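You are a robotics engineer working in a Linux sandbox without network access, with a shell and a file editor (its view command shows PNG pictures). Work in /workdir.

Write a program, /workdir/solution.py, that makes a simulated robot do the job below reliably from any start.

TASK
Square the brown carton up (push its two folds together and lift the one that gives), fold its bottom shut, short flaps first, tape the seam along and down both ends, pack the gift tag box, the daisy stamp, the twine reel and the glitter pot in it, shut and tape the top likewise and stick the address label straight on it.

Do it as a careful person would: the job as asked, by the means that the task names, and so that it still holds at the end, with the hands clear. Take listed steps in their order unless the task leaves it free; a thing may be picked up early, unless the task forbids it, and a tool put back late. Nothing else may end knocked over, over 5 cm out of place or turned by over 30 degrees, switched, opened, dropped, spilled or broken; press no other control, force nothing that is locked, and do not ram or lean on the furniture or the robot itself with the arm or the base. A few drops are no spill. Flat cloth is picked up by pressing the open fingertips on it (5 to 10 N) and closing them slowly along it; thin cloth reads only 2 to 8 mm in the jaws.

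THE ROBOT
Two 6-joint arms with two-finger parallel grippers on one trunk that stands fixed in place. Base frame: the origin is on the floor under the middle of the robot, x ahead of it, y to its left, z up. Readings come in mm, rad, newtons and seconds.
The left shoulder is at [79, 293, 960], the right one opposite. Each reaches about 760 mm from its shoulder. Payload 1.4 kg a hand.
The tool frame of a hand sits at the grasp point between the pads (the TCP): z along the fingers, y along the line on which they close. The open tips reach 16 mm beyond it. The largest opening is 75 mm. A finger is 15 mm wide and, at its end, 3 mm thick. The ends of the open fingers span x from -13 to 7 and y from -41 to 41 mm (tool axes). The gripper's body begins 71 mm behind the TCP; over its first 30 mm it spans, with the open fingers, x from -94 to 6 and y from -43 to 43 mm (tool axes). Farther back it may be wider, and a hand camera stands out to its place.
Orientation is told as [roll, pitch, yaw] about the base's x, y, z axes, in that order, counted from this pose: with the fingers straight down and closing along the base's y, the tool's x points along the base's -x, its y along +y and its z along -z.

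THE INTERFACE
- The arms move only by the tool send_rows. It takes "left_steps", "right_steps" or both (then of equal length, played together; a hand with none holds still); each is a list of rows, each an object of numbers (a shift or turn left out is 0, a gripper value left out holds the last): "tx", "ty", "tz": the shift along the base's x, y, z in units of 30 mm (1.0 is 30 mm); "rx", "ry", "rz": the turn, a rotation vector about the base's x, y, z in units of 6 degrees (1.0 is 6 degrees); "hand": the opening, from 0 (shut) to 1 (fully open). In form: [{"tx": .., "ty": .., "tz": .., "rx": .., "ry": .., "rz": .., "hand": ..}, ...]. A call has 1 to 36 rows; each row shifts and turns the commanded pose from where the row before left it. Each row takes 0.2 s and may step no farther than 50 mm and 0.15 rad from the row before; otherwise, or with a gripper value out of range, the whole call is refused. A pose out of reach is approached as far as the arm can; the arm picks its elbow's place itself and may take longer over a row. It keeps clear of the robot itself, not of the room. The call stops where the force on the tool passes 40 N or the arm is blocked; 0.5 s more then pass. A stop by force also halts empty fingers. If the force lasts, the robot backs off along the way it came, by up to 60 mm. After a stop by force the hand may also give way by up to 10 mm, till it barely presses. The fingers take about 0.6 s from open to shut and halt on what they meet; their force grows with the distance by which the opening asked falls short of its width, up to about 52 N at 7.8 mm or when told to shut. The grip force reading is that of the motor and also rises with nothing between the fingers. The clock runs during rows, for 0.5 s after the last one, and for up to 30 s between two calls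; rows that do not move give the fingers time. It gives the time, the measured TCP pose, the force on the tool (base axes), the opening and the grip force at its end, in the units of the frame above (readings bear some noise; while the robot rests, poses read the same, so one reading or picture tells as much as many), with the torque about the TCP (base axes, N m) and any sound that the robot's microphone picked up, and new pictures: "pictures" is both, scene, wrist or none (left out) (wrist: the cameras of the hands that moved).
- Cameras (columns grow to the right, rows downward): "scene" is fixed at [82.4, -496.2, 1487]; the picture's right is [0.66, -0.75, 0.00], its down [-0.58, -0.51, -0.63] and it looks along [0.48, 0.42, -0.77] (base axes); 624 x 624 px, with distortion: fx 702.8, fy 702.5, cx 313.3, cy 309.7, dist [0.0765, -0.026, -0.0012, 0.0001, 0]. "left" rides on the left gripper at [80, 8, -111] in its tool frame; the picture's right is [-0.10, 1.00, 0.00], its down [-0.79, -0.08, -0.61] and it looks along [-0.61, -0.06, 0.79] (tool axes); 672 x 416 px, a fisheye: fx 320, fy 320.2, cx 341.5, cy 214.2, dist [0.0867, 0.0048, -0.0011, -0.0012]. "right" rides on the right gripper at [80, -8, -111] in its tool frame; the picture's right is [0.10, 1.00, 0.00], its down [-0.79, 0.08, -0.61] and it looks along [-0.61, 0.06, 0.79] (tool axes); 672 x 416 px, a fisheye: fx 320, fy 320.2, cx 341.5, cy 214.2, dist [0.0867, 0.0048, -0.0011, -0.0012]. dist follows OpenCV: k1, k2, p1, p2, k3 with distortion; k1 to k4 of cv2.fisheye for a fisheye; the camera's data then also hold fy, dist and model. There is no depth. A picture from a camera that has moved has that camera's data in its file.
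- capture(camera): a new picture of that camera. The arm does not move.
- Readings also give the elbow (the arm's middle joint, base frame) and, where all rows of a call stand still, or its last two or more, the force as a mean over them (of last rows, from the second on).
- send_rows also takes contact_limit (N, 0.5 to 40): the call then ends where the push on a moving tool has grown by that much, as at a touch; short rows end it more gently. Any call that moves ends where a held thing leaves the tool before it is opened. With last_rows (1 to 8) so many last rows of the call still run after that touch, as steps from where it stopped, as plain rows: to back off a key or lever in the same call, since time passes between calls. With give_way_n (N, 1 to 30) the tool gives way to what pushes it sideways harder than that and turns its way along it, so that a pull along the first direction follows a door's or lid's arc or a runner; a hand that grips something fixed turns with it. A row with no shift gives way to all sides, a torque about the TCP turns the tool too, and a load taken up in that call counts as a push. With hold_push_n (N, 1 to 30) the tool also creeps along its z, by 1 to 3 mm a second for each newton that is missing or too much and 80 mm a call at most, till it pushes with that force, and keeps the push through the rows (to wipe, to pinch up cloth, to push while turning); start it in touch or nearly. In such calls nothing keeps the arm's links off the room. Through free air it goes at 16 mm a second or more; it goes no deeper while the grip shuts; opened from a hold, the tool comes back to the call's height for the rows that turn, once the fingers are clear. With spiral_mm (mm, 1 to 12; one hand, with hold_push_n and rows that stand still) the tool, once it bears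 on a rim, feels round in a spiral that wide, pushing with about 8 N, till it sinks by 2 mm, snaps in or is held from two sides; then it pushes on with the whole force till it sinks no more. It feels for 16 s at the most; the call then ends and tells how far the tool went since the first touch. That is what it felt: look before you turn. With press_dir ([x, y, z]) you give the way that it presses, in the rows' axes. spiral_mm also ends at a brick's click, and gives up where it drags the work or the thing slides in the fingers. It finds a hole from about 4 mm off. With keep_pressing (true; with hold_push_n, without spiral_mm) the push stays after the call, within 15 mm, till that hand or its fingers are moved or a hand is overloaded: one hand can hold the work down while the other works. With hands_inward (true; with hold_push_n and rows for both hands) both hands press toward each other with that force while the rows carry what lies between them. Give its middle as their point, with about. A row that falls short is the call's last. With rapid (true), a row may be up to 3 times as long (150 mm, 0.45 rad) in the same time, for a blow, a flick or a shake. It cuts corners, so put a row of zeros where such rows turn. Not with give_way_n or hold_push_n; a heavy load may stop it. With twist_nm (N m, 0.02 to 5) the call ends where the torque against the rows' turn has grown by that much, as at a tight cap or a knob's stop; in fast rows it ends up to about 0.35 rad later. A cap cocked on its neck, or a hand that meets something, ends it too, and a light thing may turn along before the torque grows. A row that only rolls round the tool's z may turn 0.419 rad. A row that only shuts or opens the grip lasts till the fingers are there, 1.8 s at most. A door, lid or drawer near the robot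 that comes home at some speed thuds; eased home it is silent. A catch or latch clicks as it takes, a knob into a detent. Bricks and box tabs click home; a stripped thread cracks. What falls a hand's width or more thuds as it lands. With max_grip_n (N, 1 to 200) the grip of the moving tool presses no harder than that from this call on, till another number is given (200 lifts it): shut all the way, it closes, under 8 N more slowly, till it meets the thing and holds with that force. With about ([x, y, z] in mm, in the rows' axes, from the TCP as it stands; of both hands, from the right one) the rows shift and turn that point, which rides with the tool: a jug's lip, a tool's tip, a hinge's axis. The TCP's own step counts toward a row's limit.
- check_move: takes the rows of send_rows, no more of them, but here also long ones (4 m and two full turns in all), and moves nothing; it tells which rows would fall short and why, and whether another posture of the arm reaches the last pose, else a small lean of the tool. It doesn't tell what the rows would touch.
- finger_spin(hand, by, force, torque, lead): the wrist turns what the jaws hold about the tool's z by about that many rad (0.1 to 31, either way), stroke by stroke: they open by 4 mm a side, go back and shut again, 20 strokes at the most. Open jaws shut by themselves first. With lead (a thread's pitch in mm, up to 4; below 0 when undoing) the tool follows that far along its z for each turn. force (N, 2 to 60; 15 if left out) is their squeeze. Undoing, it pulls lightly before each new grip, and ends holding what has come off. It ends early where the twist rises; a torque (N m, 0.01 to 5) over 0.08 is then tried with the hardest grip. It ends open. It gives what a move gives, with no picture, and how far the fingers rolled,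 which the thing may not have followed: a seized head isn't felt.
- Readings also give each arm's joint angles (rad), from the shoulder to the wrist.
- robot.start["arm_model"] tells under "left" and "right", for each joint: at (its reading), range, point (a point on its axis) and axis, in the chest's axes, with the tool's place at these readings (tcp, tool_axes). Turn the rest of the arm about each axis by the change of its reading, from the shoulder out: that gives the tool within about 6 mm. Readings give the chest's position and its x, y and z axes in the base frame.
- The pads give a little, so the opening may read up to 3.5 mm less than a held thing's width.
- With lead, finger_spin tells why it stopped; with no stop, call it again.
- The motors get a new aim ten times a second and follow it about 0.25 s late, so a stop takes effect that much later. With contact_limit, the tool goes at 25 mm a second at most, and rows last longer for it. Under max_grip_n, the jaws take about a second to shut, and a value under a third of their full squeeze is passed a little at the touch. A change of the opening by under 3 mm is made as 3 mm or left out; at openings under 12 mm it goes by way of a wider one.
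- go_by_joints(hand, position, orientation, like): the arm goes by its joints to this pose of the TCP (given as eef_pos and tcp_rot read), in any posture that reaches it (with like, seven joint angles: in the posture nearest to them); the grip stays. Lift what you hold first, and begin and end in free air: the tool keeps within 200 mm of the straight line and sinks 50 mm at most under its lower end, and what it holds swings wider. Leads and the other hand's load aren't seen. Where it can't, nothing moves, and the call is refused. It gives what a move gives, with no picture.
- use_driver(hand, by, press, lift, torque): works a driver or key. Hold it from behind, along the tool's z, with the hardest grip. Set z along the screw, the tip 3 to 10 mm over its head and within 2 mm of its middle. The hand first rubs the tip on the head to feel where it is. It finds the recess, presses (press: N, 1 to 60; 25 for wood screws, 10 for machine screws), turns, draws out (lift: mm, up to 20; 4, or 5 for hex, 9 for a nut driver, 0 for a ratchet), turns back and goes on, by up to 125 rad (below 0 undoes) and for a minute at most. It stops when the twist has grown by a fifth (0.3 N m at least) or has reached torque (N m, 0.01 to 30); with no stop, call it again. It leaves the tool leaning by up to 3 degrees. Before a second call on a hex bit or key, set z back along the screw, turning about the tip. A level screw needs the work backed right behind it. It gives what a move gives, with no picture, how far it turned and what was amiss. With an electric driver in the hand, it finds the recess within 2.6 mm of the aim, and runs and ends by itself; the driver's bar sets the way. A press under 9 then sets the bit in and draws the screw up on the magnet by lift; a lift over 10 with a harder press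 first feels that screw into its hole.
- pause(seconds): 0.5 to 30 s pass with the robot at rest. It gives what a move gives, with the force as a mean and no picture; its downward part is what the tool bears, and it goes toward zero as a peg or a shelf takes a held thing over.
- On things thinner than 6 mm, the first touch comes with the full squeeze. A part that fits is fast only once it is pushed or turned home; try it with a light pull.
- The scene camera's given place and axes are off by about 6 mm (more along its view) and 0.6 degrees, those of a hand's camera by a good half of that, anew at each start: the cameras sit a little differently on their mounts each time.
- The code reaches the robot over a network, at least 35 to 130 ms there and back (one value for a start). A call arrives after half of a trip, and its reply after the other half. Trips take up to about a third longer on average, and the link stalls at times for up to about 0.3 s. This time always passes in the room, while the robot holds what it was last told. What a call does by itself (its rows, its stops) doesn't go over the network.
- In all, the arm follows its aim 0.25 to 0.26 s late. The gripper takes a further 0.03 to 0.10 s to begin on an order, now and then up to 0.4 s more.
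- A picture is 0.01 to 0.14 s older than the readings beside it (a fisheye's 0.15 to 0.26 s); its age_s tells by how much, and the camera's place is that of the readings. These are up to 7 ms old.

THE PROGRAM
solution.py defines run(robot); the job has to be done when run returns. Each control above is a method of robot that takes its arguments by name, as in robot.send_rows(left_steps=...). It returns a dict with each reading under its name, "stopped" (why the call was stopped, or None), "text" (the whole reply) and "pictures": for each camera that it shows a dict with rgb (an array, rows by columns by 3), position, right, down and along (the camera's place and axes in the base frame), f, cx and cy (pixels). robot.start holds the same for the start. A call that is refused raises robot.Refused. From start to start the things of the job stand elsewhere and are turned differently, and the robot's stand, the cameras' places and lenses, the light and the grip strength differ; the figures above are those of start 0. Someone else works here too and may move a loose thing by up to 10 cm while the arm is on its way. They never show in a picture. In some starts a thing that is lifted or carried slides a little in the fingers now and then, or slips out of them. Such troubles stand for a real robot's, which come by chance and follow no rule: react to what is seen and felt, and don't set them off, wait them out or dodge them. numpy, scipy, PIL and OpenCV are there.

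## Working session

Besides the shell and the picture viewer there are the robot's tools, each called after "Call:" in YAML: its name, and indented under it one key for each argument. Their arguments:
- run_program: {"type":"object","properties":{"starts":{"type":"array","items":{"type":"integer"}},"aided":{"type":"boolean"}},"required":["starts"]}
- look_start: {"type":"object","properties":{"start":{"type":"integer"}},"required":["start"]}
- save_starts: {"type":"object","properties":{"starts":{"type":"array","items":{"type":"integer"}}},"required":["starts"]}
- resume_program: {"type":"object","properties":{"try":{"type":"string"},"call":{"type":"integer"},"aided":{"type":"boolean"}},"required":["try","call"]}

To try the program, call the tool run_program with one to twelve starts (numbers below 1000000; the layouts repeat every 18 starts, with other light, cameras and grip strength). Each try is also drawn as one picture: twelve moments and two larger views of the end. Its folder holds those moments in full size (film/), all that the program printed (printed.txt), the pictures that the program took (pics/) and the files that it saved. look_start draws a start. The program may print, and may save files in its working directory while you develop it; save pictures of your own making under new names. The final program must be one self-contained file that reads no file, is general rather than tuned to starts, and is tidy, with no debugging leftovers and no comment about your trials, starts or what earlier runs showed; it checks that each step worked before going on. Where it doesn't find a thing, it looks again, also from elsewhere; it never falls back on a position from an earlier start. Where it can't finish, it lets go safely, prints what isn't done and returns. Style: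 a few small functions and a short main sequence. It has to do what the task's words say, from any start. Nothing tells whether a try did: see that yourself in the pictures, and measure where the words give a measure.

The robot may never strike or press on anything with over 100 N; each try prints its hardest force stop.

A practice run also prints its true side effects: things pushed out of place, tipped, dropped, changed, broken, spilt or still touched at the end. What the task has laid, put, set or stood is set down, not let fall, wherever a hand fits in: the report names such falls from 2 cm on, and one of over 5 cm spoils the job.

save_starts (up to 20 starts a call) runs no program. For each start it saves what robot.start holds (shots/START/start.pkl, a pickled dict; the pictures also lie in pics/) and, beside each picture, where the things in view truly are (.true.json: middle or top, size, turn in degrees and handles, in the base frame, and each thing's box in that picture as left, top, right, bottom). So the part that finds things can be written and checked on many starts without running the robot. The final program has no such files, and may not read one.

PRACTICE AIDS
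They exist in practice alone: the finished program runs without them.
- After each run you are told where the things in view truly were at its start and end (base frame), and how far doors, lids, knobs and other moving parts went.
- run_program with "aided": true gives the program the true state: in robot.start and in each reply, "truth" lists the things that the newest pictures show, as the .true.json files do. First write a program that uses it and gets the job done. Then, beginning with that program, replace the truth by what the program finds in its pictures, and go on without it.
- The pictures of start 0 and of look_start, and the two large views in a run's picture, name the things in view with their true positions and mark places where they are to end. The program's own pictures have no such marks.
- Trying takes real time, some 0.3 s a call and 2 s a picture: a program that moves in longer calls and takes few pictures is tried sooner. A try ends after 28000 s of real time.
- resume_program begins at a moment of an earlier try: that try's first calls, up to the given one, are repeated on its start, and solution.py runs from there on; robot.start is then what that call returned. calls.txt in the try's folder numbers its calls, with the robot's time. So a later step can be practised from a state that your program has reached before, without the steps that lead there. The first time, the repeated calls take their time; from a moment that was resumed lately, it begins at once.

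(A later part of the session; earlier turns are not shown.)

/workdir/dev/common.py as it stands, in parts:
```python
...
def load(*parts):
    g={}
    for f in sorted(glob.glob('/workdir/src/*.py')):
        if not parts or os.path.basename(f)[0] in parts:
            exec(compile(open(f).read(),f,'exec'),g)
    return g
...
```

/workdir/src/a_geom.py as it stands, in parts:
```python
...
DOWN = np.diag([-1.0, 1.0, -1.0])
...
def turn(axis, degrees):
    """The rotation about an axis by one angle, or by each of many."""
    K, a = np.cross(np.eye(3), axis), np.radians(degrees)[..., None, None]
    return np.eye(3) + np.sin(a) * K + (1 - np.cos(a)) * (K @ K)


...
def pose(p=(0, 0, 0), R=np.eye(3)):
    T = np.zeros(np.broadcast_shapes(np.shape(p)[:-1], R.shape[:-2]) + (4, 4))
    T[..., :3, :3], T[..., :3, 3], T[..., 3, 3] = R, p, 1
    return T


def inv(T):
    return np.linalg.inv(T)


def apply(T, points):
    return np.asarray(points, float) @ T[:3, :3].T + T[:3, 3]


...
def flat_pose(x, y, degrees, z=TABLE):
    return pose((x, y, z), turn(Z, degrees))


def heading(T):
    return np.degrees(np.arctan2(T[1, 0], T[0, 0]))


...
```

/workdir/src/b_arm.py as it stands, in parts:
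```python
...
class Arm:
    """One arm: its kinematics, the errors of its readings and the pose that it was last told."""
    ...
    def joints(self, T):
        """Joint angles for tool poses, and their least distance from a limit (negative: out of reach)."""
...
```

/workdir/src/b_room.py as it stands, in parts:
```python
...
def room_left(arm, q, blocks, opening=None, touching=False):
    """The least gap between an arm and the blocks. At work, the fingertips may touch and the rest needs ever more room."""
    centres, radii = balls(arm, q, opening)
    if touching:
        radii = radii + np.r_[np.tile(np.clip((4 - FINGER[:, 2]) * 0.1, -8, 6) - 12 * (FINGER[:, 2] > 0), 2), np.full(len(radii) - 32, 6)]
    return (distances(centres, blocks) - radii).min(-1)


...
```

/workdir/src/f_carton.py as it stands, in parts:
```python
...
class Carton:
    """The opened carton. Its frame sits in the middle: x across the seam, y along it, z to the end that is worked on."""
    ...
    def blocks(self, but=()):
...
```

```bash
cd /workdir; cat dev/harness.py dev/e1.py dev/e3.py dev/e4.py dev/e5.py dev/e6.py dev/common.py dev/fake.py dev/t32.py dev/t34.py dev/sheet.py lg.sh
```

```text
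# ---- development harness
import pickle, json, os, time, traceback
np.set_printoptions(precision=1, suppress=True, linewidth=200)
import sys, types, base64, io
MOD = sys.modules['job'] = types.ModuleType('job')
for _n, _c in list(globals().items()):
    if isinstance(_c, type) and _c.__module__ == __name__:
        _c.__module__ = 'job'; setattr(MOD, _n, _c)
class Counted:
    def __init__(self, robot, n=0):
        self._r, self.n, self.start, self.Refused, self.last, self.t = robot, n, robot.start, robot.Refused, robot.start, 0
        self.shots = []
    def __getattr__(self, name):
        f = getattr(self._r, name)
        def g(**kw):
            self.n += 1
            r = f(**kw)
            self.last = r; self.t = r.get('t', self.t)
            with open('trace.txt', 'a') as o:
                o.write(f"{self.n} t={self.t} {name} {[(k, len(v) if 'steps' in k else v) for k, v in kw.items()]} stopped={r.get('stopped')} " + ' '.join(f"{s[0].upper()} {r.get(s+'_eef_pos')} F{r.get(s+'_wrist_force')} w{r.get(s+'_gripper_width')}" for s in ('left', 'right') if s+'_steps' in kw) + ' ' + ' | '.join(l for l in r['text'].split('\n') if not any(l.startswith(w) for w in ('t:', 'left_', 'right_', 'chest', 'left joints allow', 'right joints allow', 'taken'))) + '\n')
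            return r
        return g
ROBOT = [None]
def note(*a):
    with open('log.txt', 'a') as o:
        print(f'[{ROBOT[0].n}]', *a, file=o)
def checkpoint(rig, name):
    r, rig.robot = rig.robot, None
    reply, rig.reply = rig.reply, None
    pickle.dump((r.n, rig), open(f'ck_{name}.pkl', 'wb'))
    rig.robot, rig.reply = r, reply
    note('CHECKPOINT', name, 't', r.t)
def begin(robot):
    if not CK:
        ROBOT[0] = Counted(robot)
        return Rig(ROBOT[0])
    n, rig = pickle.loads(base64.b64decode(CK))
    rig.robot = ROBOT[0] = Counted(robot, n)
    rig.take(robot.pause(seconds=0.5)); ROBOT[0].n += 1
    return rig
def things(rig):
    return {t['name'].replace('brown carton ', ''): t for t in rig.robot.last.get('truth', [])}
def snap(rig, name, arm=None):
    v = rig.look(arm)
    k = len([f for f in os.listdir('.') if f.startswith('s_') and f.endswith('.png')])
    cv2.imwrite(f's_{k:02d}_{name}.png', v.rgb[..., ::-1])
    T = things(rig)
    pickle.dump(dict(view=v.__dict__, truth=T, arms={a.side: (a.now(), a.q, a.width) for a in rig.arms}), open(f's_{k:02d}_{name}.pkl', 'wb'))
    c = T.get('brown carton')
    note(name, (c['centre'], c['yaw'], c['tilt']) if c else '', ' '.join(f"{''.join(w[0] for w in n.split()[:2])}{t['now']:.0f}" for n, t in sorted(T.items(), key=lambda i: i[0].split()[1:]) if 'now' in t),
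         '| L', apply(rig.left.now(), TIP), rig.left.force, 'R', apply(rig.right.now(), TIP), rig.right.force)
    return v

def state(rig, name):
    rig.take(rig.robot.pause(seconds=0.5))
    T = things(rig); c = T.get('brown carton')
    note(name, (c['centre'], c['yaw'], c['tilt']) if c else '', ' '.join(f"{''.join(w[0] for w in n.split()[:2])}{t['now']:.1f}" for n, t in sorted(T.items(), key=lambda i: i[0].split()[1:]) if 'now' in t),
         '| L', apply(rig.left.now(), TIP), np.array(rig.reply['left_mean force']), 'R', apply(rig.right.now(), TIP), np.array(rig.reply['right_mean force']))
def wall(rig):
    T = things(rig)
    return T['left wall']['now'] if 'left wall' in T else T['right wall']['now'] if 'right wall' in T else 180 - T['back wall']['now']

def joints_log(rig):
    out=[]
    for a in rig.arms:
        fr=a.frames(a.q); p=fr[-1][:3,3]; F=np.array(rig.reply.get(a.side+'_mean force',a.force)); M=np.array(rig.reply[a.side+'_torque'])
        tau=[(f[:3,:3]@ax)@(np.cross((p-f[:3,3])/1000,F)+M) for f,ax in zip(fr,AXES)]
        out.append((a.side,a.joints(a.aim)[0]-a.q,np.array(tau)))
    with open('joints.pkl','ab') as o: pickle.dump(out,o)

OFFSET=vec(-9,-2,0)
def furnish_dev(rig):
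    m=rig.mat
    rig.room=dict(table=[block(m,(-245,-900,-200),(500,640,0))],wall=[block(m,(-1500,630,-700),(700,900,1500))],
      trunk=[block(np.eye(4),(-300,-400,0),(150,400,900)),block(np.eye(4),(-900,-900,1380),(1200,900,1900))],
      leaflet=[block(m@pose((160,0,0),turn(Y,42)),(0,-230,0),(150,230,360))],
      feeder=[block(flat_pose(596,103,0),(-85,-62,0),(62,62,78))],tray=[block(flat_pose(371,123,0),(-92,-92,0),(92,92,14)),block(flat_pose(371,123,0),(-72,-72,0),(72,72,40))],
      cloth=[block(m,(70,400,0),(330,630,130))],bin=[block(m,(130,-700,0),(400,-430,100))],
      gun=[block(flat_pose(446,-527,0),(-155,-30,0),(-20,0,48)),block(flat_pose(446,-527,0),(-30,-62,0),(155,67,58))])
def upgrade(rig):
    fresh=Arm('left')
    for a in rig.arms:
        for k,v in fresh.__dict__.items(): a.__dict__.setdefault(k,v)
def true_carton(rig):
    """Frame from the truth: x from the back wall to the front wall."""
    T=things(rig); return {k:vec(*T[k]['centre'])+OFFSET for k in ('brown carton','back wall','left wall','right wall') if k in T}

def weigh(rig, arm, n=2):
    T, out = arm.goal, []
    for dz in (20, -20) * n:
        rig.follow({arm: [pose((0, 0, dz)) @ T, T]}, speed=10)
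        rig.take(rig.robot.pause(seconds=1)); out.append(np.r_[rig.reply[arm.side + '_mean force'], np.array(rig.reply[arm.side + '_torque']) * 100])
    return np.mean(out, 0)
def true_gun(rig):
    g = things(rig).get('blue tape gun')
    return g and (g['centre'], g['yaw'], g['tilt'], g.get('handles'))
def aim_camera(rig, arm, target, far=220, things=(), prefer=None):
    mount = inv(arm.reading) @ View(rig.robot.capture(camera=arm.side)['pictures'][arm.side]).told
    look = ORIENTATIONS @ mount[:3, :3] @ unit(vec(0, -0.45, 1))
    Ts = pose(target - look * far - ORIENTATIONS @ mount[:3, 3], ORIENTATIONS)
    marks = rate(arm, Ts[:, None], rig.around(arm, *things), touching=False)
    best = np.argmax(np.where(marks > 3, look @ unit(vec(*prefer)) + marks / 200, -9))
    rig.travel(arm, Ts[best], things)
def truth_front(rig):
    rig.look(); T = things(rig); c = T['brown carton']
    a = wall(rig) if any('wall' in k for k in T) else 90
    return flat_pose(*(vec(*c['centre']) + OFFSET)[:2], c['yaw'] + 90), a - 90
def truth_frame(rig):
    """Sets the standing carton's frame and shear from the truth."""
    F, shear = truth_front(rig)
    z = things(rig)['brown carton']['centre'][2]
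    rig.carton.T, rig.carton.shear = pose((z - TABLE) * Z) @ F @ pose(turn(Z, shear) @ X * 76.75), shear
    note('carton', rig.carton.T[:3, 3], heading(rig.carton.T).round(1), round(shear, 1))
def brief(rig, *more):
    T = things(rig); c = T.get('brown carton')
    note(*([c['centre'], c['yaw'], c['tilt']] if c else []), ' '.join(f"{''.join(w[0] for w in n.split()[:2])}{t['now']:.0f}" for n, t in sorted(T.items(), key=lambda i: i[0].split()[1:]) if 'now' in t and abs(t['now']) > 2 and n not in ('right wall', 'back wall')), *more)
def gunlog(rig, name, g2):
    R = rig.right; G = R.now() @ inv(g2); t = things(rig).get('blue tape gun'); C = inv(rig.carton.T)
    note(name, 'roller', apply(C @ G, ROLLER), 'gun err', t and vec(*t['centre']) + OFFSET - G[:3, 3], t and t['tilt'], 'F', R.force, rig.left.force, 'new', [(n, x['centre'], x.get('size')) for n, x in things(rig).items() if 'tape' in n and 'gun' not in n], rig.reply.get('sound'))
def heard(rig):
    return ''.join(l[6:] for l in rig.reply['text'].split('\n') if l.startswith('heard:'))
def gunlog(rig, name, g2):
    R = rig.right; G = inv(rig.carton.T) @ R.now() @ inv(g2); c = things(rig).get('brown carton')
    note(name, 'roller', apply(G, ROLLER), 'th %.0f' % (np.degrees(np.arctan2(G[2, 0], G[1, 0])) % 360), 'F', R.force, c and (c['centre'], c['yaw'], c['tilt']), heard(rig))
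def roll_to(rig, g2, y, z, th, fy, fz, left=None, speed=6):
    C = rig.carton.T; L, R = rig.arms
    paths = {R: [(C @ gun_on_seam(y, z, th) @ g2, C[:3, :3] @ vec(0, fy, fz))]}
    if left is not None: paths[L] = [(L.goal, C[:3, :3] @ vec(0, -0.6 * fy, -left))]
    s = rig.follow(paths, speed=speed)
    gunlog(rig, f'({y},{z},{th},{fy},{fz}){s or ""}', g2)

def run(robot):
    rig=begin(robot); upgrade(rig); furnish_dev(rig)
    L,R=rig.arms
    L.accept();R.accept()
    front,_=truth_front(rig)
    open_up(rig,front)
    rig.carton=carton=lying(*truth_front(rig))
    checkpoint(rig,'opened')
    spot=flat_pose(345,-125,0,TABLE+127)
    stand_up(rig,carton,spot@pose(R=turn(Z,-carton.shear/3)))
    truth_frame(rig)
    checkpoint(rig,'stood')
    rig.plans=plans=square(rig,carton,spot)
    rig.grip({R:0.5}); state(rig,'right open')
    rig.move({R:plans[R][-1]},speed=15)
    truth_frame(rig)
    checkpoint(rig,'square')
    plan,angles=sweep(rig,R,carton,'short',-1,130,arm_blocks(L))
    rig.grip({R:0})
    rig.travel(R,plan[0],carton.blocks(),within=2)
    for k in range(1,len(plan)):
        rig.follow({R:plan[k:k+1]},speed=10)
        (snap if k%3==1 else state)(rig,f'fold{angles[k]:.0f}')
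    rig.follow({R:[plan[-3]]},speed=10); state(rig,'back')
    checkpoint(rig,'one')
    rig.follow({R:[pose((0,0,30))@plan[-3]]},speed=10); state(rig,'back')
    rig.follow({R:[pose((0,0,100))@plan[-3]]},speed=10); snap(rig,'free'); snap(rig,'freeR',R)

def run(robot):
    rig=begin(robot); upgrade(rig); furnish_dev(rig)
    L,R=rig.arms
    carton=rig.carton
    L.accept();R.accept()
    F=carton.wall('short',1)
    rig.follow({L:[F@pose(R=turn(Z,7))@inv(F)@L.goal]},speed=8); L.accept()
    truth_frame(rig)
    fold_end(rig,carton,R)
    truth_frame(rig)
    snap(rig,'longs')
    checkpoint(rig,'longs')

def run(robot):
    rig=begin(robot); upgrade(rig); furnish_dev(rig)
    L,R=rig.arms
    carton=rig.carton
    rig.move({L:pose(90*Z+30*Y)@L.goal})
    let_go(rig,R)
    truth_frame(rig)
    fold_long(rig,carton,L)
    truth_frame(rig)
    snap(rig,'longs')
    checkpoint(rig,'longs')

def run(robot):
    rig=begin(robot); upgrade(rig); furnish_dev(rig)
    L,R=rig.arms
    carton=rig.carton
    L.accept();R.accept()
    rig.rest(L,carton.blocks())
    G=flat_pose(446,-527,0,769); del rig.room['gun']
    g1=gun_grip(-70,15,-1)
    lift_gun(rig,G,g1,carton.blocks())
    G2=G@pose((-70,-16,0))@pose((-10,-30,0),turn(Z,55))@pose((70,16,0))
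    lay_gun(rig,G2,g1)
    g2=gun_grip(-42,0,1)
    lift_gun(rig,G2,g2,carton.blocks())
    rig.move({R:pose(60*Z)@R.goal})
    truth_frame(rig)
    P,N=seam_path()
    rig.travel(R,pose(40*Z-50*Y)@carton.T@P[0]@g2,carton.blocks())
    snap(rig,'gun')
    snap(rig,'gunR',R)
    checkpoint(rig,'gun')
    hold_seam(rig,carton,20,20)
    truth_frame(rig)
    snap(rig,'held')
    snap(rig,'heldL',L)
    checkpoint(rig,'held')

def run(robot):
    rig=begin(robot); upgrade(rig); furnish_dev(rig)
    L,R=rig.arms
    carton=rig.carton
    g2=gun_grip(-42,0,1)
    truth_frame(rig); C=carton.T
    def go(y,z,th,fz,speed=10):
        s=rig.follow({R:[(C@gun_on_seam(y,z,th)@g2,vec(0,0,fz))]},speed=speed)
        G=inv(C)@R.now()@inv(g2)
        return '%s z%.1f th%.0f %s'%(s or '',apply(G,ROLLER)[2],np.degrees(np.arctan2(G[2,0],G[1,0]))%360,heard(rig))
    note('lift',[go(105,z,230,0) for z in (75,90,105,120,135,150)])
    go(0,150,240,0,25)
    go(0,72,240,0,20)
    note('force',[go(0,65,240,-f) for f in (0,1,2,3,4,5,7)])
    for th in (225,215,205,190,175,260,275,290,305,315,325,340):
        y=0
        a=go(y,150,th,0,25); b=go(y,72,th,0,20)
        note(th,a[-6:],b[-6:],'|',go(y,65,th,-7),'|',go(y+30,65,th,-7),things(rig).get('brown carton',{}).get('centre'))
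    snap(rig,'end')
import sys,glob,pickle,json,os
sys.path.insert(0,'/workdir')
def load(*parts):
    g={}
    for f in sorted(glob.glob('/workdir/src/*.py')):
        if not parts or os.path.basename(f)[0] in parts:
            exec(compile(open(f).read(),f,'exec'),g)
    return g
import numpy as np,cv2
def start(s): return pickle.load(open(f'/workdir/shots/{s}/start.pkl','rb'))
def truth(s):
    seen={}
    for c in ['scene','left','right']:
        for t in json.load(open(f'/workdir/shots/{s}/pics/000_{c}.true.json'))['things']: seen[t['name']]=t
    return seen
def pic(path):
    d=json.load(open(path[:-4]+'.json')); d['rgb']=cv2.imread(path)[...,::-1].copy(); return d
def save(name,im,f=1):
    if im.ndim==2: im=np.dstack([im]*3)
    if f!=1: im=cv2.resize(im,None,fx=f,fy=f,interpolation=cv2.INTER_CUBIC if f>1 else cv2.INTER_AREA)
    cv2.imwrite('/workdir/v/'+name+'.png',np.clip(im,0,255).astype(np.uint8)[...,::-1])
def grid(ims,cols):
    h=max(i.shape[0] for i in ims);w=max(i.shape[1] for i in ims)
    ims=[np.pad(i if i.ndim==3 else np.dstack([i]*3),((0,h-i.shape[0]),(0,w-i.shape[1]),(0,0))) for i in ims]
    while len(ims)%cols: ims.append(ims[0]*0)
    return np.vstack([np.hstack(ims[i:i+cols]) for i in range(0,len(ims),cols)])
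np.set_printoptions(precision=2,suppress=True,linewidth=160)
def lastrun(): return sorted(glob.glob('/workdir/runs/*'),key=os.path.getmtime)[-1]
def snapview(View,run,k):
    d=lastrun() if run=='last' else '/workdir/runs/'+run
    s=pickle.load(open(sorted(glob.glob(d+'/s_*.pkl'))[k],'rb')); v=View.__new__(View); v.__dict__.update(s['view']); v.info=s; return v
"""Runs solution.py against a kinematic stand-in."""
from common import *
import time
def build(path='/workdir/solution.py'):
    g={'__name__':'m'};exec(compile(open(path).read(),path,'exec'),g);return g
class Fake:
    Refused=RuntimeError
    def __init__(s,g,poses):
        s.g=g;s.arms={k:g['Arm'](k) for k in poses};s.T=dict(poses);s.w={k:75. for k in poses};s.t=0;s.start=s.reply();s.bad=0
    def reply(s):
        g=s.g;r={'t':s.t,'stopped':None,'text':'','truth':[]}
        for k,a in s.arms.items():
            T=s.T[k];q=a.joints(T)[0]
            r[k+'_eef_pos']=T[:3,3];r[k+'_tcp_rot']=g['Rotation'].from_matrix(T[:3,:3]@g['DOWN'].T).as_euler('xyz')
            r[k+'_wrist_force']=r[k+'_mean force']=r[k+'_torque']=np.zeros(3);r[k+'_gripper_width']=s.w[k]
            r[k+'_joint angles']=[a.sign*q[0],q[1],0,q[2]+np.pi/2,q[3],np.pi/2-a.sign*q[4],a.sign*q[5]]
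        return r
    def send_rows(s,**kw):
        g=s.g
        for k in s.T:
            worst=1
            for r in kw.get(k+'_steps',[]):
                d=30*np.array([r['tx'],r['ty'],r['tz']]);w=np.radians(6*np.array([r['rx'],r['ry'],r['rz']]))
                assert np.linalg.norm(d)<50 and np.linalg.norm(w)<0.15,('row too long',d,w)
                s.T[k]=g['pose'](s.T[k][:3,3]+d,g['Rotation'].from_rotvec(w).as_matrix()@s.T[k][:3,:3]);s.w[k]=75*r['hand']
                worst=min(worst,s.arms[k].margin(s.T[k]))
            if worst<0: s.bad+=1
        s.t+=0.5+0.2*max(len(v) for k,v in kw.items() if 'steps' in k)
        return s.reply()
    def pause(s,seconds): s.t+=seconds; return s.reply()
    def capture(s,camera): raise SystemExit("capture")
def prepare(g,quiet=False):
    g['note']=(lambda *a:None) if quiet else lambda *a:print(*a)
    for n in ('snap','brief','state','checkpoint','aim_camera'): g[n]=lambda *a,**k:None
    g['true_gun']=lambda rig:None
    rate=g['rate']
    def why(arm,paths,blocks,opening=None,touching=True):
        marks=rate(arm,paths,blocks,opening,touching)
        if marks.max()<=0 and not quiet:
            q,m=arm.joints(paths);ok=np.nonzero(m.min(1)>0.07)[0]
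            print('   reachable',len(ok),'of',len(paths))
            if not len(ok):
                i=m.min(1).argmax();print('   best margin',m[i]*100,np.degrees(q[i,m[i].argmin()]))
            for i in ok[np.argsort(-marks[ok])[:3]]:
                gaps=np.array([g['room_left'](arm,q[i],[b],opening,touching) for b in blocks]);b,k=np.unravel_index(gaps.argmin(),gaps.shape)
                c,r=g['balls'](arm,q[i],opening);ball=(g['distances'](c,[blocks[b]])-r)[k];ball[[0,1,2,3,16,17,18,19]]+=12*touching
                print('   along',paths[i,k,:3,2]*100,'cam',paths[i,k,:3,0]*100,'gaps',gaps.min(0),'block',b,blocks[b][1]*2,'ball',ball.argmin(),c[k,ball.argmin()])
        return marks
    g['rate']=why
    np.set_printoptions(precision=1,suppress=True,linewidth=200)
if __name__=='__main__':
    g=build();prepare(g)
    n,rig=pickle.loads(g['base64'].b64decode(g['CK']))
    g['truth_frame']=lambda r:None; fr=iter([-88.,-50.,-50]); g['truth_front']=lambda r:(g['flat_pose'](416,-140-60*((a:=next(fr))>-80),0),a)
    t=time.time();f=Fake(g,{a.side:a.reading for a in rig.arms});
    try: g['run'](f)
    except g['Trouble'] as e: print('TROUBLE',e)
    print('robot time',f.t,'cpu',time.time()-t,'bad',f.bad)
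from common import *
import time
g=load();g['note']=lambda *a:None;globals().update(g)
L,R=Arm('left'),Arm('right')
room=[block(np.eye(4),(-300,-400,0),(150,400,900)),block(np.eye(4),(-900,-900,1380),(1200,900,1900)),block(np.eye(4),(0,-900,0),(1200,900,740))]
top,end=53.5,108.5
def gunpath(thf):
    return np.array([gun_on_seam(*a) for a in ((-120.5,8,265),(-120,55,255),(-90,65,250),(0,65,245),(95,65,thf+5),(120.5,50,thf),(120.5,8,thf))])
O=ORIENTATIONS[ORIENTATIONS[:,2,2]<-0.4]
def test(C,thf,grip):
    G=C@gunpath(thf);P=G@grip
    hold_gun(R,grip);R.opening=0.3
    m=rate(R,P[None],room,0.3,False)[0]
    if m<=0: return '  .   '
    bl=[b for k in (4,5,6) for b in arm_blocks(R,P[k],0.3)+gun_blocks(G[k])]
    box=[block(C,(-78.5,-108.5,-130),(78.5,108.5,top))]
    out=''
    for pts,n in (([(x,y,top) for x in (0,25) for y in (-90,-40,10)],Z),([(55,y,top) for y in (-80,0,80)],Z)):
        T,sl=touch(apply(C,pts)[:,None],C[:3,:3]@n,O[None])
        T=T[:,sl[0]>0.2].reshape(-1,1,4,4)
        q,mg=L.joints(T);q=q[mg>0.12]
        gaps=room_left(L,q,bl,0) if len(q) else np.array([-99])
        out+='%3d'%np.clip(gaps.max(),-99,99)
    return out
for zc in (866,795):
  for thf,grip in ((220,gun_grip(-42,0,1)),):
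    print('z',zc,thf)
    for x in (330,400,470):
      for y in (-150,-50,50,150):
        print('%4d %4d'%(x,y),' | '.join(test(flat_pose(x,y,h,zc),thf,grip) for h in (0,15,30,45,60,75,90)),flush=True)
from common import *
g=load();g['note']=lambda *a:None;globals().update(g)
L,R=Arm('left'),Arm('right')
O=(turn(Z,np.arange(0,360,7.5))[:,None]@turn(Y,np.arange(-30,31,2.5))@DOWN).reshape(-1,3,3)
for arm,spot in ((L,(410,-100,50)),(L,(400,0,-30))):
  c=Carton(flat_pose(*spot,793));
  for k in c.folds:
    if k[2]<0:c.folds[k]=90
  bl=c.blocks()
  for z in (785,795,805,815):
    print(arm.side,spot,z)
    for x in (-50,-35,-15,0):
        row=''
        for y in range(-80,81,20):
            T=pose(apply(c.T,(x,y,z-793)),O);q,m=arm.joints(T);ok=m>0.08
            gp=room_left(arm,q[ok],bl,0.7);row+='%4.0f'%gp.max()
        print('%4d'%x,row)
from common import *
import re
d=sorted(glob.glob('/workdir/runs/*'),key=os.path.getmtime)[-1] if sys.argv[1]=='last' else '/workdir/runs/'+sys.argv[1]
fs=sorted(glob.glob(d+'/s_*.png'))
sel=sys.argv[2] if len(sys.argv)>2 else ''
if sel: fs=[fs[int(i)] for i in sel.split(',') if int(i)<len(fs)]
crop=[int(x) for x in sys.argv[3].split(',')] if len(sys.argv)>3 else [60,100,540,580]
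size=int(sys.argv[4]) if len(sys.argv)>4 else 380
cols=int(sys.argv[5]) if len(sys.argv)>5 else 4
ims=[]
for f in fs:
    im=cv2.imread(f)[...,::-1]
    if im.shape[0]==624: im=im[crop[1]:crop[3],crop[0]:crop[2]]
    im=cv2.resize(im,(size,int(size*im.shape[0]/im.shape[1])),interpolation=cv2.INTER_AREA if size<im.shape[1] else cv2.INTER_CUBIC)
    cv2.putText(im,os.path.basename(f)[2:-4],(3,14),0,.5,(255,255,0),1);ims.append(im)
save('a',grid(ims,cols));print(d)
#!/bin/bash
d=$(ls -dt /workdir/runs/* | head -1); echo $d
if [ "$1" = f ]; then sed 's/array//g' $d/log.txt; else sed 's/ [lrbf][bt]-\?[0-9.]\+//g; s/array//g' $d/log.txt; fi | sed 's/  */ /g; s/\[ /[/g; s/\.0,/,/g' | cut -c1-260
```

View /workdir/start0/pics/000_scene.png

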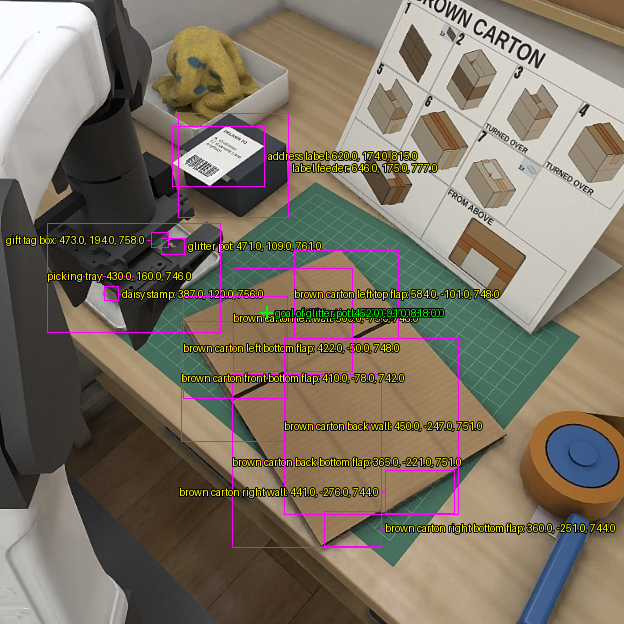

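```bash
cd /workdir; ls runs | tail -12; cat shots/16/pics/000_scene.true.json | head -c 3500; echo; cd dev; python3 - <<'E'
from common import *
g=load();globals().update(g)
L=pickle.load(open('layouts.pkl','rb'))
for s,d in L.items():
    m=d['mat'];mi=inv(m)
    f=lambda T:'(%4.0f,%4.0f,%4.0f)'%(T[0,3],T[1,3],heading(T))
    print(s,'mat',f(m),'gun',f(d['gun']),'label',f(d['label']),'tray',f(d['tray']),'flat',f(d['flat']),'leaf',f(d['leaflet']))
E
```

```text
046_start16
047_start16
048_start16
049_start16
050_start16
051_start16
052_start16
053_start16
054_start16
055_start16
056_start16
057_start16
{"time_s": 0.0, "things": [{"name": "brown carton", "centre": [425.0, -140.0, 742.0], "size": [210.0, 101.0, 4.0], "yaw": -90.0, "tilt": 0, "foot_top_z": [740.0, 743.0]}, {"name": "gift tag box", "centre": [422.0, 160.0, 758.0], "size": [70.0, 45.0, 28.0], "yaw": -90.0, "tilt": 0, "foot_top_z": [744.0, 772.0], "box": [245, 203, 268, 218]}, {"name": "brown carton inside", "top": [380.0, -140.0, 818.0], "size": [198.0, 138.0], "yaw": -90.0}, {"name": "daisy stamp", "centre": [338.0, 83.0, 756.0], "size": [50.0, 36.0, 25.0], "yaw": -90.0, "tilt": 0, "foot_top_z": [744.0, 769.0], "box": [209, 238, 218, 264]}, {"name": "twine reel", "centre": [338.0, 167.0, 761.0], "size": [44.0, 44.0, 34.0], "yaw": -90.0, "tilt": 0, "foot_top_z": [744.0, 778.0], "box": [197, 208, 209, 234]}, {"name": "glitter pot", "centre": [422.0, 75.0, 761.0], "size": [40.0, 40.0, 34.0], "yaw": -90.0, "tilt": 0, "foot_top_z": [744.0, 778.0], "box": [256, 231, 278, 254]}, {"name": "address label", "centre": [579.0, 105.0, 815.0], "size": [76.0, 114.0, 0.0], "yaw": -90.0, "tilt": 0, "foot_top_z": [814.0, 816.0], "box": [305, 171, 378, 208]}, {"name": "brown carton left bottom flap", "centre": [340.0, -110.0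, 748.0], "handles": [[310.0, -134.0, 749.0]], "moves": "turns", "axis": [0.0, -1.0, 0.03], "pivot": [378.0, -110.0, 748.0], "now": 0.0, "shut_open": [90.0, 0.0], "box": [219, 295, 288, 371]}, {"name": "brown carton front bottom flap", "centre": [336.0, -140.0, 742.0], "handles": [[306.0, -106.0, 742.0]], "moves": "turns", "axis": [0.0, 1.0, 0.0], "pivot": [374.0, -140.0, 742.0], "now": 0.0, "shut_open": [90.0, 0.0], "box": [217, 307, 286, 407]}, {"name": "picking tray", "centre": [380.0, 125.0, 746.0], "size": [180.0, 180.0, 12.0], "yaw": -90.0, "tilt": 0, "foot_top_z": [740.0, 752.0], "box": [182, 200, 297, 279]}, {"name": "brown carton left wall", "centre": [425.0, -110.0, 748.0], "moves": "turns", "axis": [-1.0, 0.0, 0.0], "pivot": [425.0, -185.0, 749.0], "now": 2.0, "shut_open": [90.0, 0.0], "box": [261, 280, 344, 357]}, {"name": "brown carton back bottom flap", "centre": [336.0, -290.0, 751.0], "handles": [[306.0, -324.0, 751.0]], "moves": "turns", "axis": [0.0, -1.0, 0.0], "pivot": [374.0, -290.0, 751.0], "now": 0.0, "shut_open": [90.0, 0.0], "box": [239, 360, 334, 497]}, {"name": "brown carton left top flap", "centre": [510.0, -110.0, 748.0], "handles": [[540.0, -110.0, 748.0]], "moves": "turns", "axis": [0.0, 1.0, -0.03], "pivot": [472.0, -110.0, 748.0], "now": 0.0, "shut_open": [90.0, 0.0], "box": [313, 270, 387, 340]}, {"name": "brown carton back wall", "centre": [425.0, -290.0, 751.0], "moves": "turns", "axis": [-1.0, 0.0, 0.0], "pivot": [425.0, -395.0, 749.0], "now": 178.0, "shut_open": [90.0, 0.0], "box": [286, 340, 405, 481]}, {"name": "brown carton front top flap", "centre": [514.0, -140.0, 742.0], "handles": [[544.0, -140.0, 742.0]], "moves": "turns", "axis": [0.0, -1.0, 0.0], "pivot": [476.0, -140.0, 742.0], "now": 0.0, "shut_open": [90.0, 0.0], "box":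 [346, 272, 388, 342]}, {"name": "brown carton right bottom flap", "centre": [340.0, -320.0, 744.0], "handles": [[310.0, -296.0, 744.0]], "moves": "turns", "axis": [0.0, 1.0, -0.03], "pivot": [378.0, -320.0, 744.0], "now": -0.0, "shut_open": [90.0, 0.0], "box": [283, 479, 334, 498]}]}
0 mat ( 531,-159,  -0) gun ( 505,-488,   6) label ( 616, 161,   2) tray ( 428, 146,  -2) flat ( 492,-116, -16) leaf ( 722,-159, -10)
1 mat ( 430,-151,   0) gun ( 481,-465,   3) label ( 621,  42, -24) tray ( 328, 163,  -1) flat ( 375,-114,  -5) leaf ( 603,-150,  -1)
2 mat ( 437, -93,  -0) gun ( 439,-376,  12) label ( 597, 251,   1) tray ( 243, 282,  23) flat ( 388, -23,   3) leaf ( 631, -94,   1)
3 mat ( 543,-146,  -0) gun ( 512,-455,  16) label ( 624, 151,   1) tray ( 460, 164,   2) flat ( 504, -72,  -7) leaf ( 733,-146,   8)
4 mat ( 596,-201,  -1) gun ( 543,-471,   8) label ( 696,  97,   8) tray ( 506, 121, -18) flat ( 539,-126, -24) leaf ( 789,-204,  -3)
5 mat ( 588, 236,  45) gun ( 810, -30,  48) label ( 432, 501,  40) tray ( 283, 389,  34) flat ( 495, 226,  31) leaf ( 724, 371,  55)
6 mat ( 462,-138,   0) gun ( 463,-441,  -5) label ( 549, 178,  -1) tray ( 374, 173,  -0) flat ( 404, -73,  10) leaf ( 660,-136,  -1)
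7 mat ( 544,-194,  -0) gun ( 552,-478,  -2) label ( 619,  96,   5) tray ( 443, 128,  -7) flat ( 502,-127, -14) leaf ( 739,-195,   3)
8 mat ( 482,-195,   0) gun ( 528,-508,   0) label ( 554, 105,  -3) tray ( 389, 116,  -1) flat ( 410,-133,   2) leaf ( 674,-194,   3)
9 mat ( 464,-144,  -0) gun ( 459,-452,  -9) label ( 557, 166, -13) tray ( 310, 173,  -0) flat ( 440, -81, -21) leaf ( 663,-144,  -1)
10 mat ( 380,-156,  -0) gun ( 435,-486,   9) label ( 362, 124,   4) tray ( 202, 256, -24) flat ( 303, -90,   4) leaf ( 568,-156,   3)
11 mat ( 579,-154,  -0) gun ( 580,-489,   3) label ( 657, 154,  -4) tray ( 490, 156,   6) flat ( 514, -88,   4) leaf ( 774,-155,   5)
12 mat ( 448, -98,  -0) gun ( 428,-397,   7) label ( 650, 240,   4) tray ( 280, 215,  -1) flat ( 396, -21, -20) leaf ( 639,-100,  -6)
13 mat ( 573, 178,  46) gun ( 822, -10,  49) label ( 403, 455,  39) tray ( 136, 329,  46) flat ( 469, 180,  55) leaf ( 688, 296,  38)
14 mat ( 593, 234,  45) gun ( 806, -22,  45) label ( 449, 513,  45) tray ( 299, 382,  45) flat ( 511, 233,  45) leaf ( 725, 365,  45)
15 mat ( 580,-195,  -0) gun ( 564,-485, -16) label ( 655,  88,  -5) tray ( 548,  27,   8) flat ( 526,-151,   8) leaf ( 767,-195,  -0)
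16 mat ( 474,-195,   0) gun ( 445,-527,   0) label ( 566, 106,  -1) tray ( 370, 119,   0) flat ( 414,-138,   1) leaf ( 659,-195,   0)
17 mat ( 489,-184,   1) gun ( 463,-517,   1) label ( 496, 218, -18) tray ( 473,  61,  22) flat ( 429,-130,   1) leaf ( 674,-182,   1)
```

```bash
cd /workdir/dev; sed -i 's/for x in (330,400,470)/for x in (400,450,500)/; s/for y in (-150,-50,50,150)/for y in (-120,-40,40,120)/; s/(0,15,30,45,60,75,90)/(30,40,50,60,70,80,90)/' t32.py; time python3 t32.py
```

```text
z 866 220
 400 -120 -11 18 |   3 26 |  42 58 |  67 82 |   .    |   .    |   .   
 400  -40  -2  7 |   3 22 |  18 26 |  64 70 |  83 99 |  99 99 |   .   
 400   40 -14 -7 | -14  0 |  -4 18 |  16 23 |  68 74 |  99 99 |  99 99
 400  120 -33-32 | -20-13 | -24-14 | -12  4 |  13 21 |  59 64 |  99 99
 450 -120 -19  2 |   3 22 |  28 45 |  42 63 |  57 79 |   .    |   .   
 450  -40  -8 -3 |  -7 22 |  13 25 |  41 56 |  78 98 |  98 99 |  99 99
 450   40 -13 -6 |  -2  5 |  -2 19 |  12 23 |  58 67 |  98 99 |  99 99
 450  120   .    | -19-11 | -15 -5 |  -1 14 |   5 22 |  56 65 |  96 99
 500 -120 -28 -7 | -11 22 |  16 30 |  24 53 |  35 56 |  53 89 |   .   
 500  -40 -21-13 | -16  8 |  -1 23 |  25 53 |  54 69 |  69 89 |  85 99
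 500   40 -17 -7 |  -9 -3 |  -4 17 |  11 23 |  50 55 |  69 89 |   .   
 500  120   .    | -21 -3 |  -5  6 |   1 19 |   7 23 |   .    |   .   
z 795 220
 400 -120   7 23 |  17 33 |   .    |   .    |   .    |   .    |   .   
 400  -40   9 21 |   9 22 |  16 28 |  64 69 |   .    |   .    |   .   
 400   40  -9 -3 |  -8  6 |  -3 21 |  13 23 |  63 67 |   .    |   .   
 400  120 -38-39 | -22-22 | -27-19 | -17 -2 |   1  8 |  55 60 |  99 99
 450 -120  -3 20 |   3 24 |  28 48 |   .    |   .    |   .    |   .   
 450  -40   4 20 |   8 22 |  16 29 |  48 58 |   .    |   .    |   .   
 450   40  -9  8 |   8 21 |  12 22 |  11 23 |  54 63 |  98 99 |   .   
 450  120 -17-26 | -16  0 | -10  3 |  -1 18 |   4 22 |  49 54 |  99 99
 500 -120 -15  0 |   0 22 |  16 36 |   .    |   .    |   .    |   .   
 500  -40  -8  8 |   3 22 |  13 25 |  39 53 |   .    |   .    |   .   
 500   40 -10  3 |   3 19 |  12 23 |  14 32 |  49 55 |  77 91 |   .   
 500  120 -15-21 | -11  4 |   5 20 |   9 23 |  14 24 |  51 57 |   .   
real	0m22.014s
user	0m21.553s
sys	0m0.533s
```

```bash
cd /workdir/dev; cat > t34.py <<'E'
from common import *
g=load();g['note']=lambda *a:None;globals().update(g)
L,R=Arm('left'),Arm('right')
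O=(turn(Z,np.arange(0,360,10.))[:,None,None]@turn(X,np.arange(-15,16,5.))[:,None]@turn(Y,np.arange(-30,31,5.))@DOWN).reshape(-1,3,3)
for arm,spot in ((L,(450,-80,55)),(L,(420,-80,10)),(L,(420,-80,-35))):
  c=Carton(flat_pose(*spot,793));
  for k in c.folds:
    if k[2]<0:c.folds[k]=90
  bl=c.blocks()
  for z in (787,800):
    print(arm.side,spot,z,'y=',list(range(-60,61,10)))
    for x in (-30,0,30):
        row=''
        for y in range(-60,61,10):
            T=pose(apply(c.T,(x,y,z-793)),O);q,m=arm.joints(T);ok=m>0.08
            row+='%4.0f'%(room_left(arm,q[ok],bl,0.7).max() if ok.any() else -99)
        print('%4d'%x,row)
E
time python3 t34.py
```

```text
left (450, -80, 55) 787 y= [-60, -50, -40, -30, -20, -10, 0, 10, 20, 30, 40, 50, 60]
 -30   -6  -2  -2  -1  -1  -1  -1  -1  -1  -1  -1  -1  -2
   0   -4  -2  -2  -2  -2  -2  -2  -2  -2  -2  -2  -2  -1
  30   -4  -2  -2  -1  -1  -1  -1  -1  -1  -1  -1  -2  -2
left (450, -80, 55) 800 y= [-60, -50, -40, -30, -20, -10, 0, 10, 20, 30, 40, 50, 60]
 -30   -5  -1  -1  -1  -1  -1  -1  -1  -1  -1  -1  -1   2
   0   -4  -2  -2  -2  -2  -2  -2  -2  -2  -2  -2  -2  -1
  30   -1  -1  -1  -0  -0  -0  -0  -1  -1  -1  -1  -2   0
left (420, -80, 10) 787 y= [-60, -50, -40, -30, -20, -10, 0, 10, 20, 30, 40, 50, 60]
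 -30   -2  -1  -1  -1  -1  -1  -1  -1  -1  -1  -1  -1  -2
   0   -3  -2  -2  -2  -2  -2  -2  -2  -2  -2  -2  -1  -1
  30   -5  -3  -2  -2  -2   1   0  -0  -2  -2  -2  -2  -2
left (420, -80, 10) 800 y= [-60, -50, -40, -30, -20, -10, 0, 10, 20, 30, 40, 50, 60]
 -30    3   7   7   6   6   5   2  -1  -1  -1  -1  -1  -0
   0   -3  -2  -2  -2  -2  -2  -2  -2  -2  -2  -2   1   4
  30   -5  -4  -2  -2  -2   1   2   2  -1   1   2   2   5
left (420, -80, -35) 787 y= [-60, -50, -40, -30, -20, -10, 0, 10, 20, 30, 40, 50, 60]
 -30   -2  -2  -1  -1  -1  -1  -1  -1  -1  -1  -1  -2  -2
   0    6   8   9   6   7   3   1   3   3   5   3  -0   0
  30    6   6   8   8   7   4   1   5   7   9   6   6   2
left (420, -80, -35) 800 y= [-60, -50, -40, -30, -20, -10, 0, 10, 20, 30, 40, 50, 60]
 -30   -0  -0  -0  -0   0   0  -1  -1  -1  -1  -1  -2  -1
   0   10  10  13  11   8   5   1   3   7  10   9   9   8
  30    9  11  11  11  10   5   2   6  10  11  10  11  11
real	0m3.579s
user	0m3.458s
sys	0m0.227s
```

```bash
cd /workdir; for r in 055 056; do sed 's/array//g; s/  */ /g; s/\[ /[/g' runs/${r}_start16/log.txt | cut -c1-190 | head -34; done
```

```text
[236] ['stopped', 'text', 't', 'left_eef_pos', 'left_tcp_rot', 'left_wrist_force', 'left_torque', 'left_gripper_width', 'left_grasp_force', 'left_joint angles', 'left_elbow', 'right_eef_pos'
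[237] (-121,5,264,0,0) roller [0.2 -122.5 6.7] th 264 F [-0.9 -1.1 -4.9] ([306.0, -125.0, 866.0], -84.0, 90) 
[238] (-120,5,264,2,0) roller [0.1 -121.6 6.6] th 264 F [0. -5.1 -6.6] ([306.0, -125.0, 866.0], -84.0, 90) 
[239] (-120,5,264,4,0) roller [-0.4 -122. 6.1] th 264 F [3.3 -5. -3.8] ([306.0, -125.0, 866.0], -84.0, 90) rip
[240] (-120,25,260,4,1) roller [1.8 -122.2 28.3] th 260 F [-0.6 -4.9 -8.1] ([306.0, -125.0, 866.0], -84.0, 90) rip
[241] (-120,45,254,3,1) roller [10.7 -108.5 59.6] th 255 F [-1.7 -2.7 -4.4] ([306.0, -125.0, 866.0], -84.0, 90) 
[242] (-120,58,248,1.5,1) roller [7.7 -108.1 64.1] th 250 F [-1.6 -2.8 -5.9] ([306.0, -125.0, 866.0], -84.0, 90) 
[243] (-112,66,244,1,0) roller [3. -102.7 64.7] th 245 F [-4.1 -3. -7.5] ([306.0, -125.0, 866.0], -84.0, 90) 
[244] (-100,65,240,1,-3) roller [1.2 -91.6 63.1] th 241 F [-1.8 -2.1 -3.2] ([306.0, -125.0, 866.0], -84.0, 90) 
[245] (-90,65,240,1,-7) roller [2.2 -84.8 64.3] th 241 F [-2. -2.8 1.3] ([306.0, -125.0, 866.0], -84.0, 90) rip
[246] corner ([306.0, -125.0, 866.0], -84.0, 90) lb90 fb90 bb90 rb90 lt-1 ft0 rt1 bw92 lw88 rw88 | L [369.5 -106. 920.8] [0. 0.6 23.2] R [397.2 -139.9 1109.3] [-2. -2.8 1.3]
[249] alone roller [2.1 -84.3 64.4] th 241 F [-1.1 -2.2 1.9] ([306.0, -125.0, 866.0], -84.0, 90) 
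[249] CHECKPOINT corner t 393.4
[250] (-70,65,235,1,-7) roller [1.7 -63.8 64.1] th 236 F [-1.5 -5.2 2. ] ([306.0, -125.0, 866.0], -84.0, 90) rip
[251] (-40,65,230,1,-7) roller [2.5 -35.7 64.9] th 231 F [-0.9 -3.5 3. ] ([306.0, -125.0, 866.0], -84.0, 90) rip
[252] (0,65,225,1,-7) roller [3.3 4.2 65. ] th 226 F [-1.6 -3.7 2. ] ([306.0, -125.0, 866.0], -84.0, 90) rip, rip
[253] (40,65,220,1,-7) roller [3.8 47.7 65.1] th 222 F [-0.2 -4. 2.4] ([306.0, -125.0, 866.0], -84.0, 90) rip
[254] (80,65,210,1,-7) roller [4.4 84.1 65.9] th 211 F [-1.2 -8. 3.3] ([306.0, -125.0, 866.0], -84.0, 90) 
[255] (100,65,200,1,-6) roller [4.6 117.8 37.1] th 206 F [0. -3.4 -2.7] ([303.0, -131.0, 866.0], -84.0, 90) snap
[256] along ([303.0, -131.0, 866.0], -84.0, 90) lb90 fb90 bb90 rb90 lt-1 bt0 ft2 lw88 bw92 | L [286.4 300.6 1015.1] [1.6 0.2 1.1] R [365.4 152.7 1012.8] [0. -3.4 -2.7]
[256] CHECKPOINT along t 408.0
[251] (-40,65,238,1,-7) roller [2.2 -33.3 64.1] th 239 F [0.9 -2.6 2. ] ([306.0, -125.0, 866.0], -84.0, 90) rip, rip
[252] (20,65,236,1,-7) roller [2. 27.6 64.3] th 237 F [-1.2 -3.7 3.2] ([306.0, -125.0, 866.0], -84.0, 90) rip, rip
[253] (60,65,234,1,-7) roller [2.5 68.8 64.6] th 236 F [-2.2 -6.4 0.9] ([306.0, -125.0, 866.0], -84.0, 90) rip
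[254] (85,65,232,1,-7) roller [1.8 92.7 64.5] th 233 F [-3.7 -6.7 1.7] ([306.0, -125.0, 866.0], -84.0, 90) rip
[255] (97,65,231,1,-5) roller [2.5 105. 63.9] th 233 F [-1.6 -7.3 -1.1] ([306.0, -125.0, 866.0], -84.0, 90) 
[256] (102,65,230,0,-3) roller [-0.8 106. 54.5] th 231 F [-2.2 -5.2 -4.4] ([305.0, -135.0, 866.0], -84.0, 90) 
[257] along ([305.0, -135.0, 866.0], -84.0, 90) lb90 fb90 bb90 rb90 lt-1 bt2 ft0 lw88 bw92 rw88 | L [286.4 300.6 1015.1] [0.7 -0.5 0.8] R [373.5 79.8 1085.4] [-2.2 -5.2 -4.4]
[257] CHECKPOINT along t 406.8
[258] (108,64,229,0,-1.5) roller [-0.6 106.9 59.9] th 229 F [-3.1 -5.2 -4.9] ([305.0, -135.0, 866.0], -84.0, 90) 
[259] (114,61,228,0,-1) roller [0.7 112.5 59.7] th 228 F [-1. -4.1 -4. ] ([305.0, -135.0, 866.0], -84.0, 90) 
[260] (118,54,228,-0.5,-0.5) roller [-0.5 110.3 55.4] th 227 F [-0.7 -4. -4.4] ([305.0, -135.0, 866.0], -84.0, 90) 
[261] (119,42,228,-1,-1) roller [-1.7 108.7 45.2] th 226 F [0.8 -0.6 -2.1] ([305.0, -137.0, 866.0], -84.0, 90) 
[262] (119,28,228,-1.5,-1) roller [-2.2 106.8 30.6] th 226 F [0.6 -0.8 -4.4] ([305.0, -139.0, 866.0], -84.0, 90) 
[263] (119,14,228,-2,-1) roller [-4.6 102. 17. ] th 225 F [0.5 2.9 -2. ] ([306.0, -145.0, 866.0], -83.0, 90) 
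[264] (119,6,228,-3,-1) roller [-7.4 93.1 9.8] th 223 F [0.5 2. -2.2] ([306.0, -153.0, 866.0], -83.0, 90) 
[265] down ([306.0, -153.0, 866.0], -83.0, 90) lb90 bb90 fb90 rb90 lt-1 bt1 ft0 lw88 bw92 | L [286.4 300.6 1015.1] [1.4 0.9 0.9] R [373. 86.7 1026.6] [0.5 2. -2.2]
[266] (119,6,236,-2,0) roller [-5.3 95.9 6.8] th 231 F [1.5 4.1 -4.3] ([306.0, -154.0, 866.0], -83.0, 90) 
[267] (119,6,244,-2,0) roller [-4.2 96.3 5.9] th 239 F [1. 2.8 -4.5] ([306.0, -155.0, 866.0], -83.0, 90) 
[268] (119,6,252,-2,0) roller [-2.9 95.4 4.1] th 247 F [2. 5.6 -3.4] ([307.0, -160.0, 866.0], -83.0, 90) snap
[269] (119,6,262,-2,0) roller [-0.6 100.5 5.7] th 259 F [1.1 4.4 -2.7] ([308.0, -168.0, 866.0], -82.0, 90) 
[270] (119,6,272,-2,0) roller [6. 109.8 13.9] th 271 F [1. 4.4 -3.1] ([308.0, -169.0, 866.0], -82.0, 90) 
[271] (160,10,272,0,0) roller [-0.5 155.4 9.5] th 271 F [-2.1 -4.2 -5.5] ([308.0, -169.0, 866.0], -82.0, 90) 
[272] (170,110,250,0,0) roller [1. 168.5 112.4] th 250 F [-1. -4.8 -5.3] ([308.0, -169.0, 866.0], -82.0, 90) 
[273] cut ([308.0, -169.0, 866.0], -82.0, 90) lb90 bb90 fb90 rb90 lt-1 lw88 bw92 | L [286. 300.6 1014.5] [0.9 -0.5 1. ] R [373.8 82.3 1165.2] [-1. -4.8 -5.3]
[275] carton [375.3 -162.7 866. ] 8.0 -1.8
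[279] end ([308.0, -169.0, 866.0], -82.0, 90) lb90 fb90 bb90 lt-1 bt1 ft0 lw88 bw92 | L [357.3 -14. 978.6] [-2. 2.2 -0.5] R [411.7 -472.8 1154. ] [2.8 -0.6 -3.8]
```

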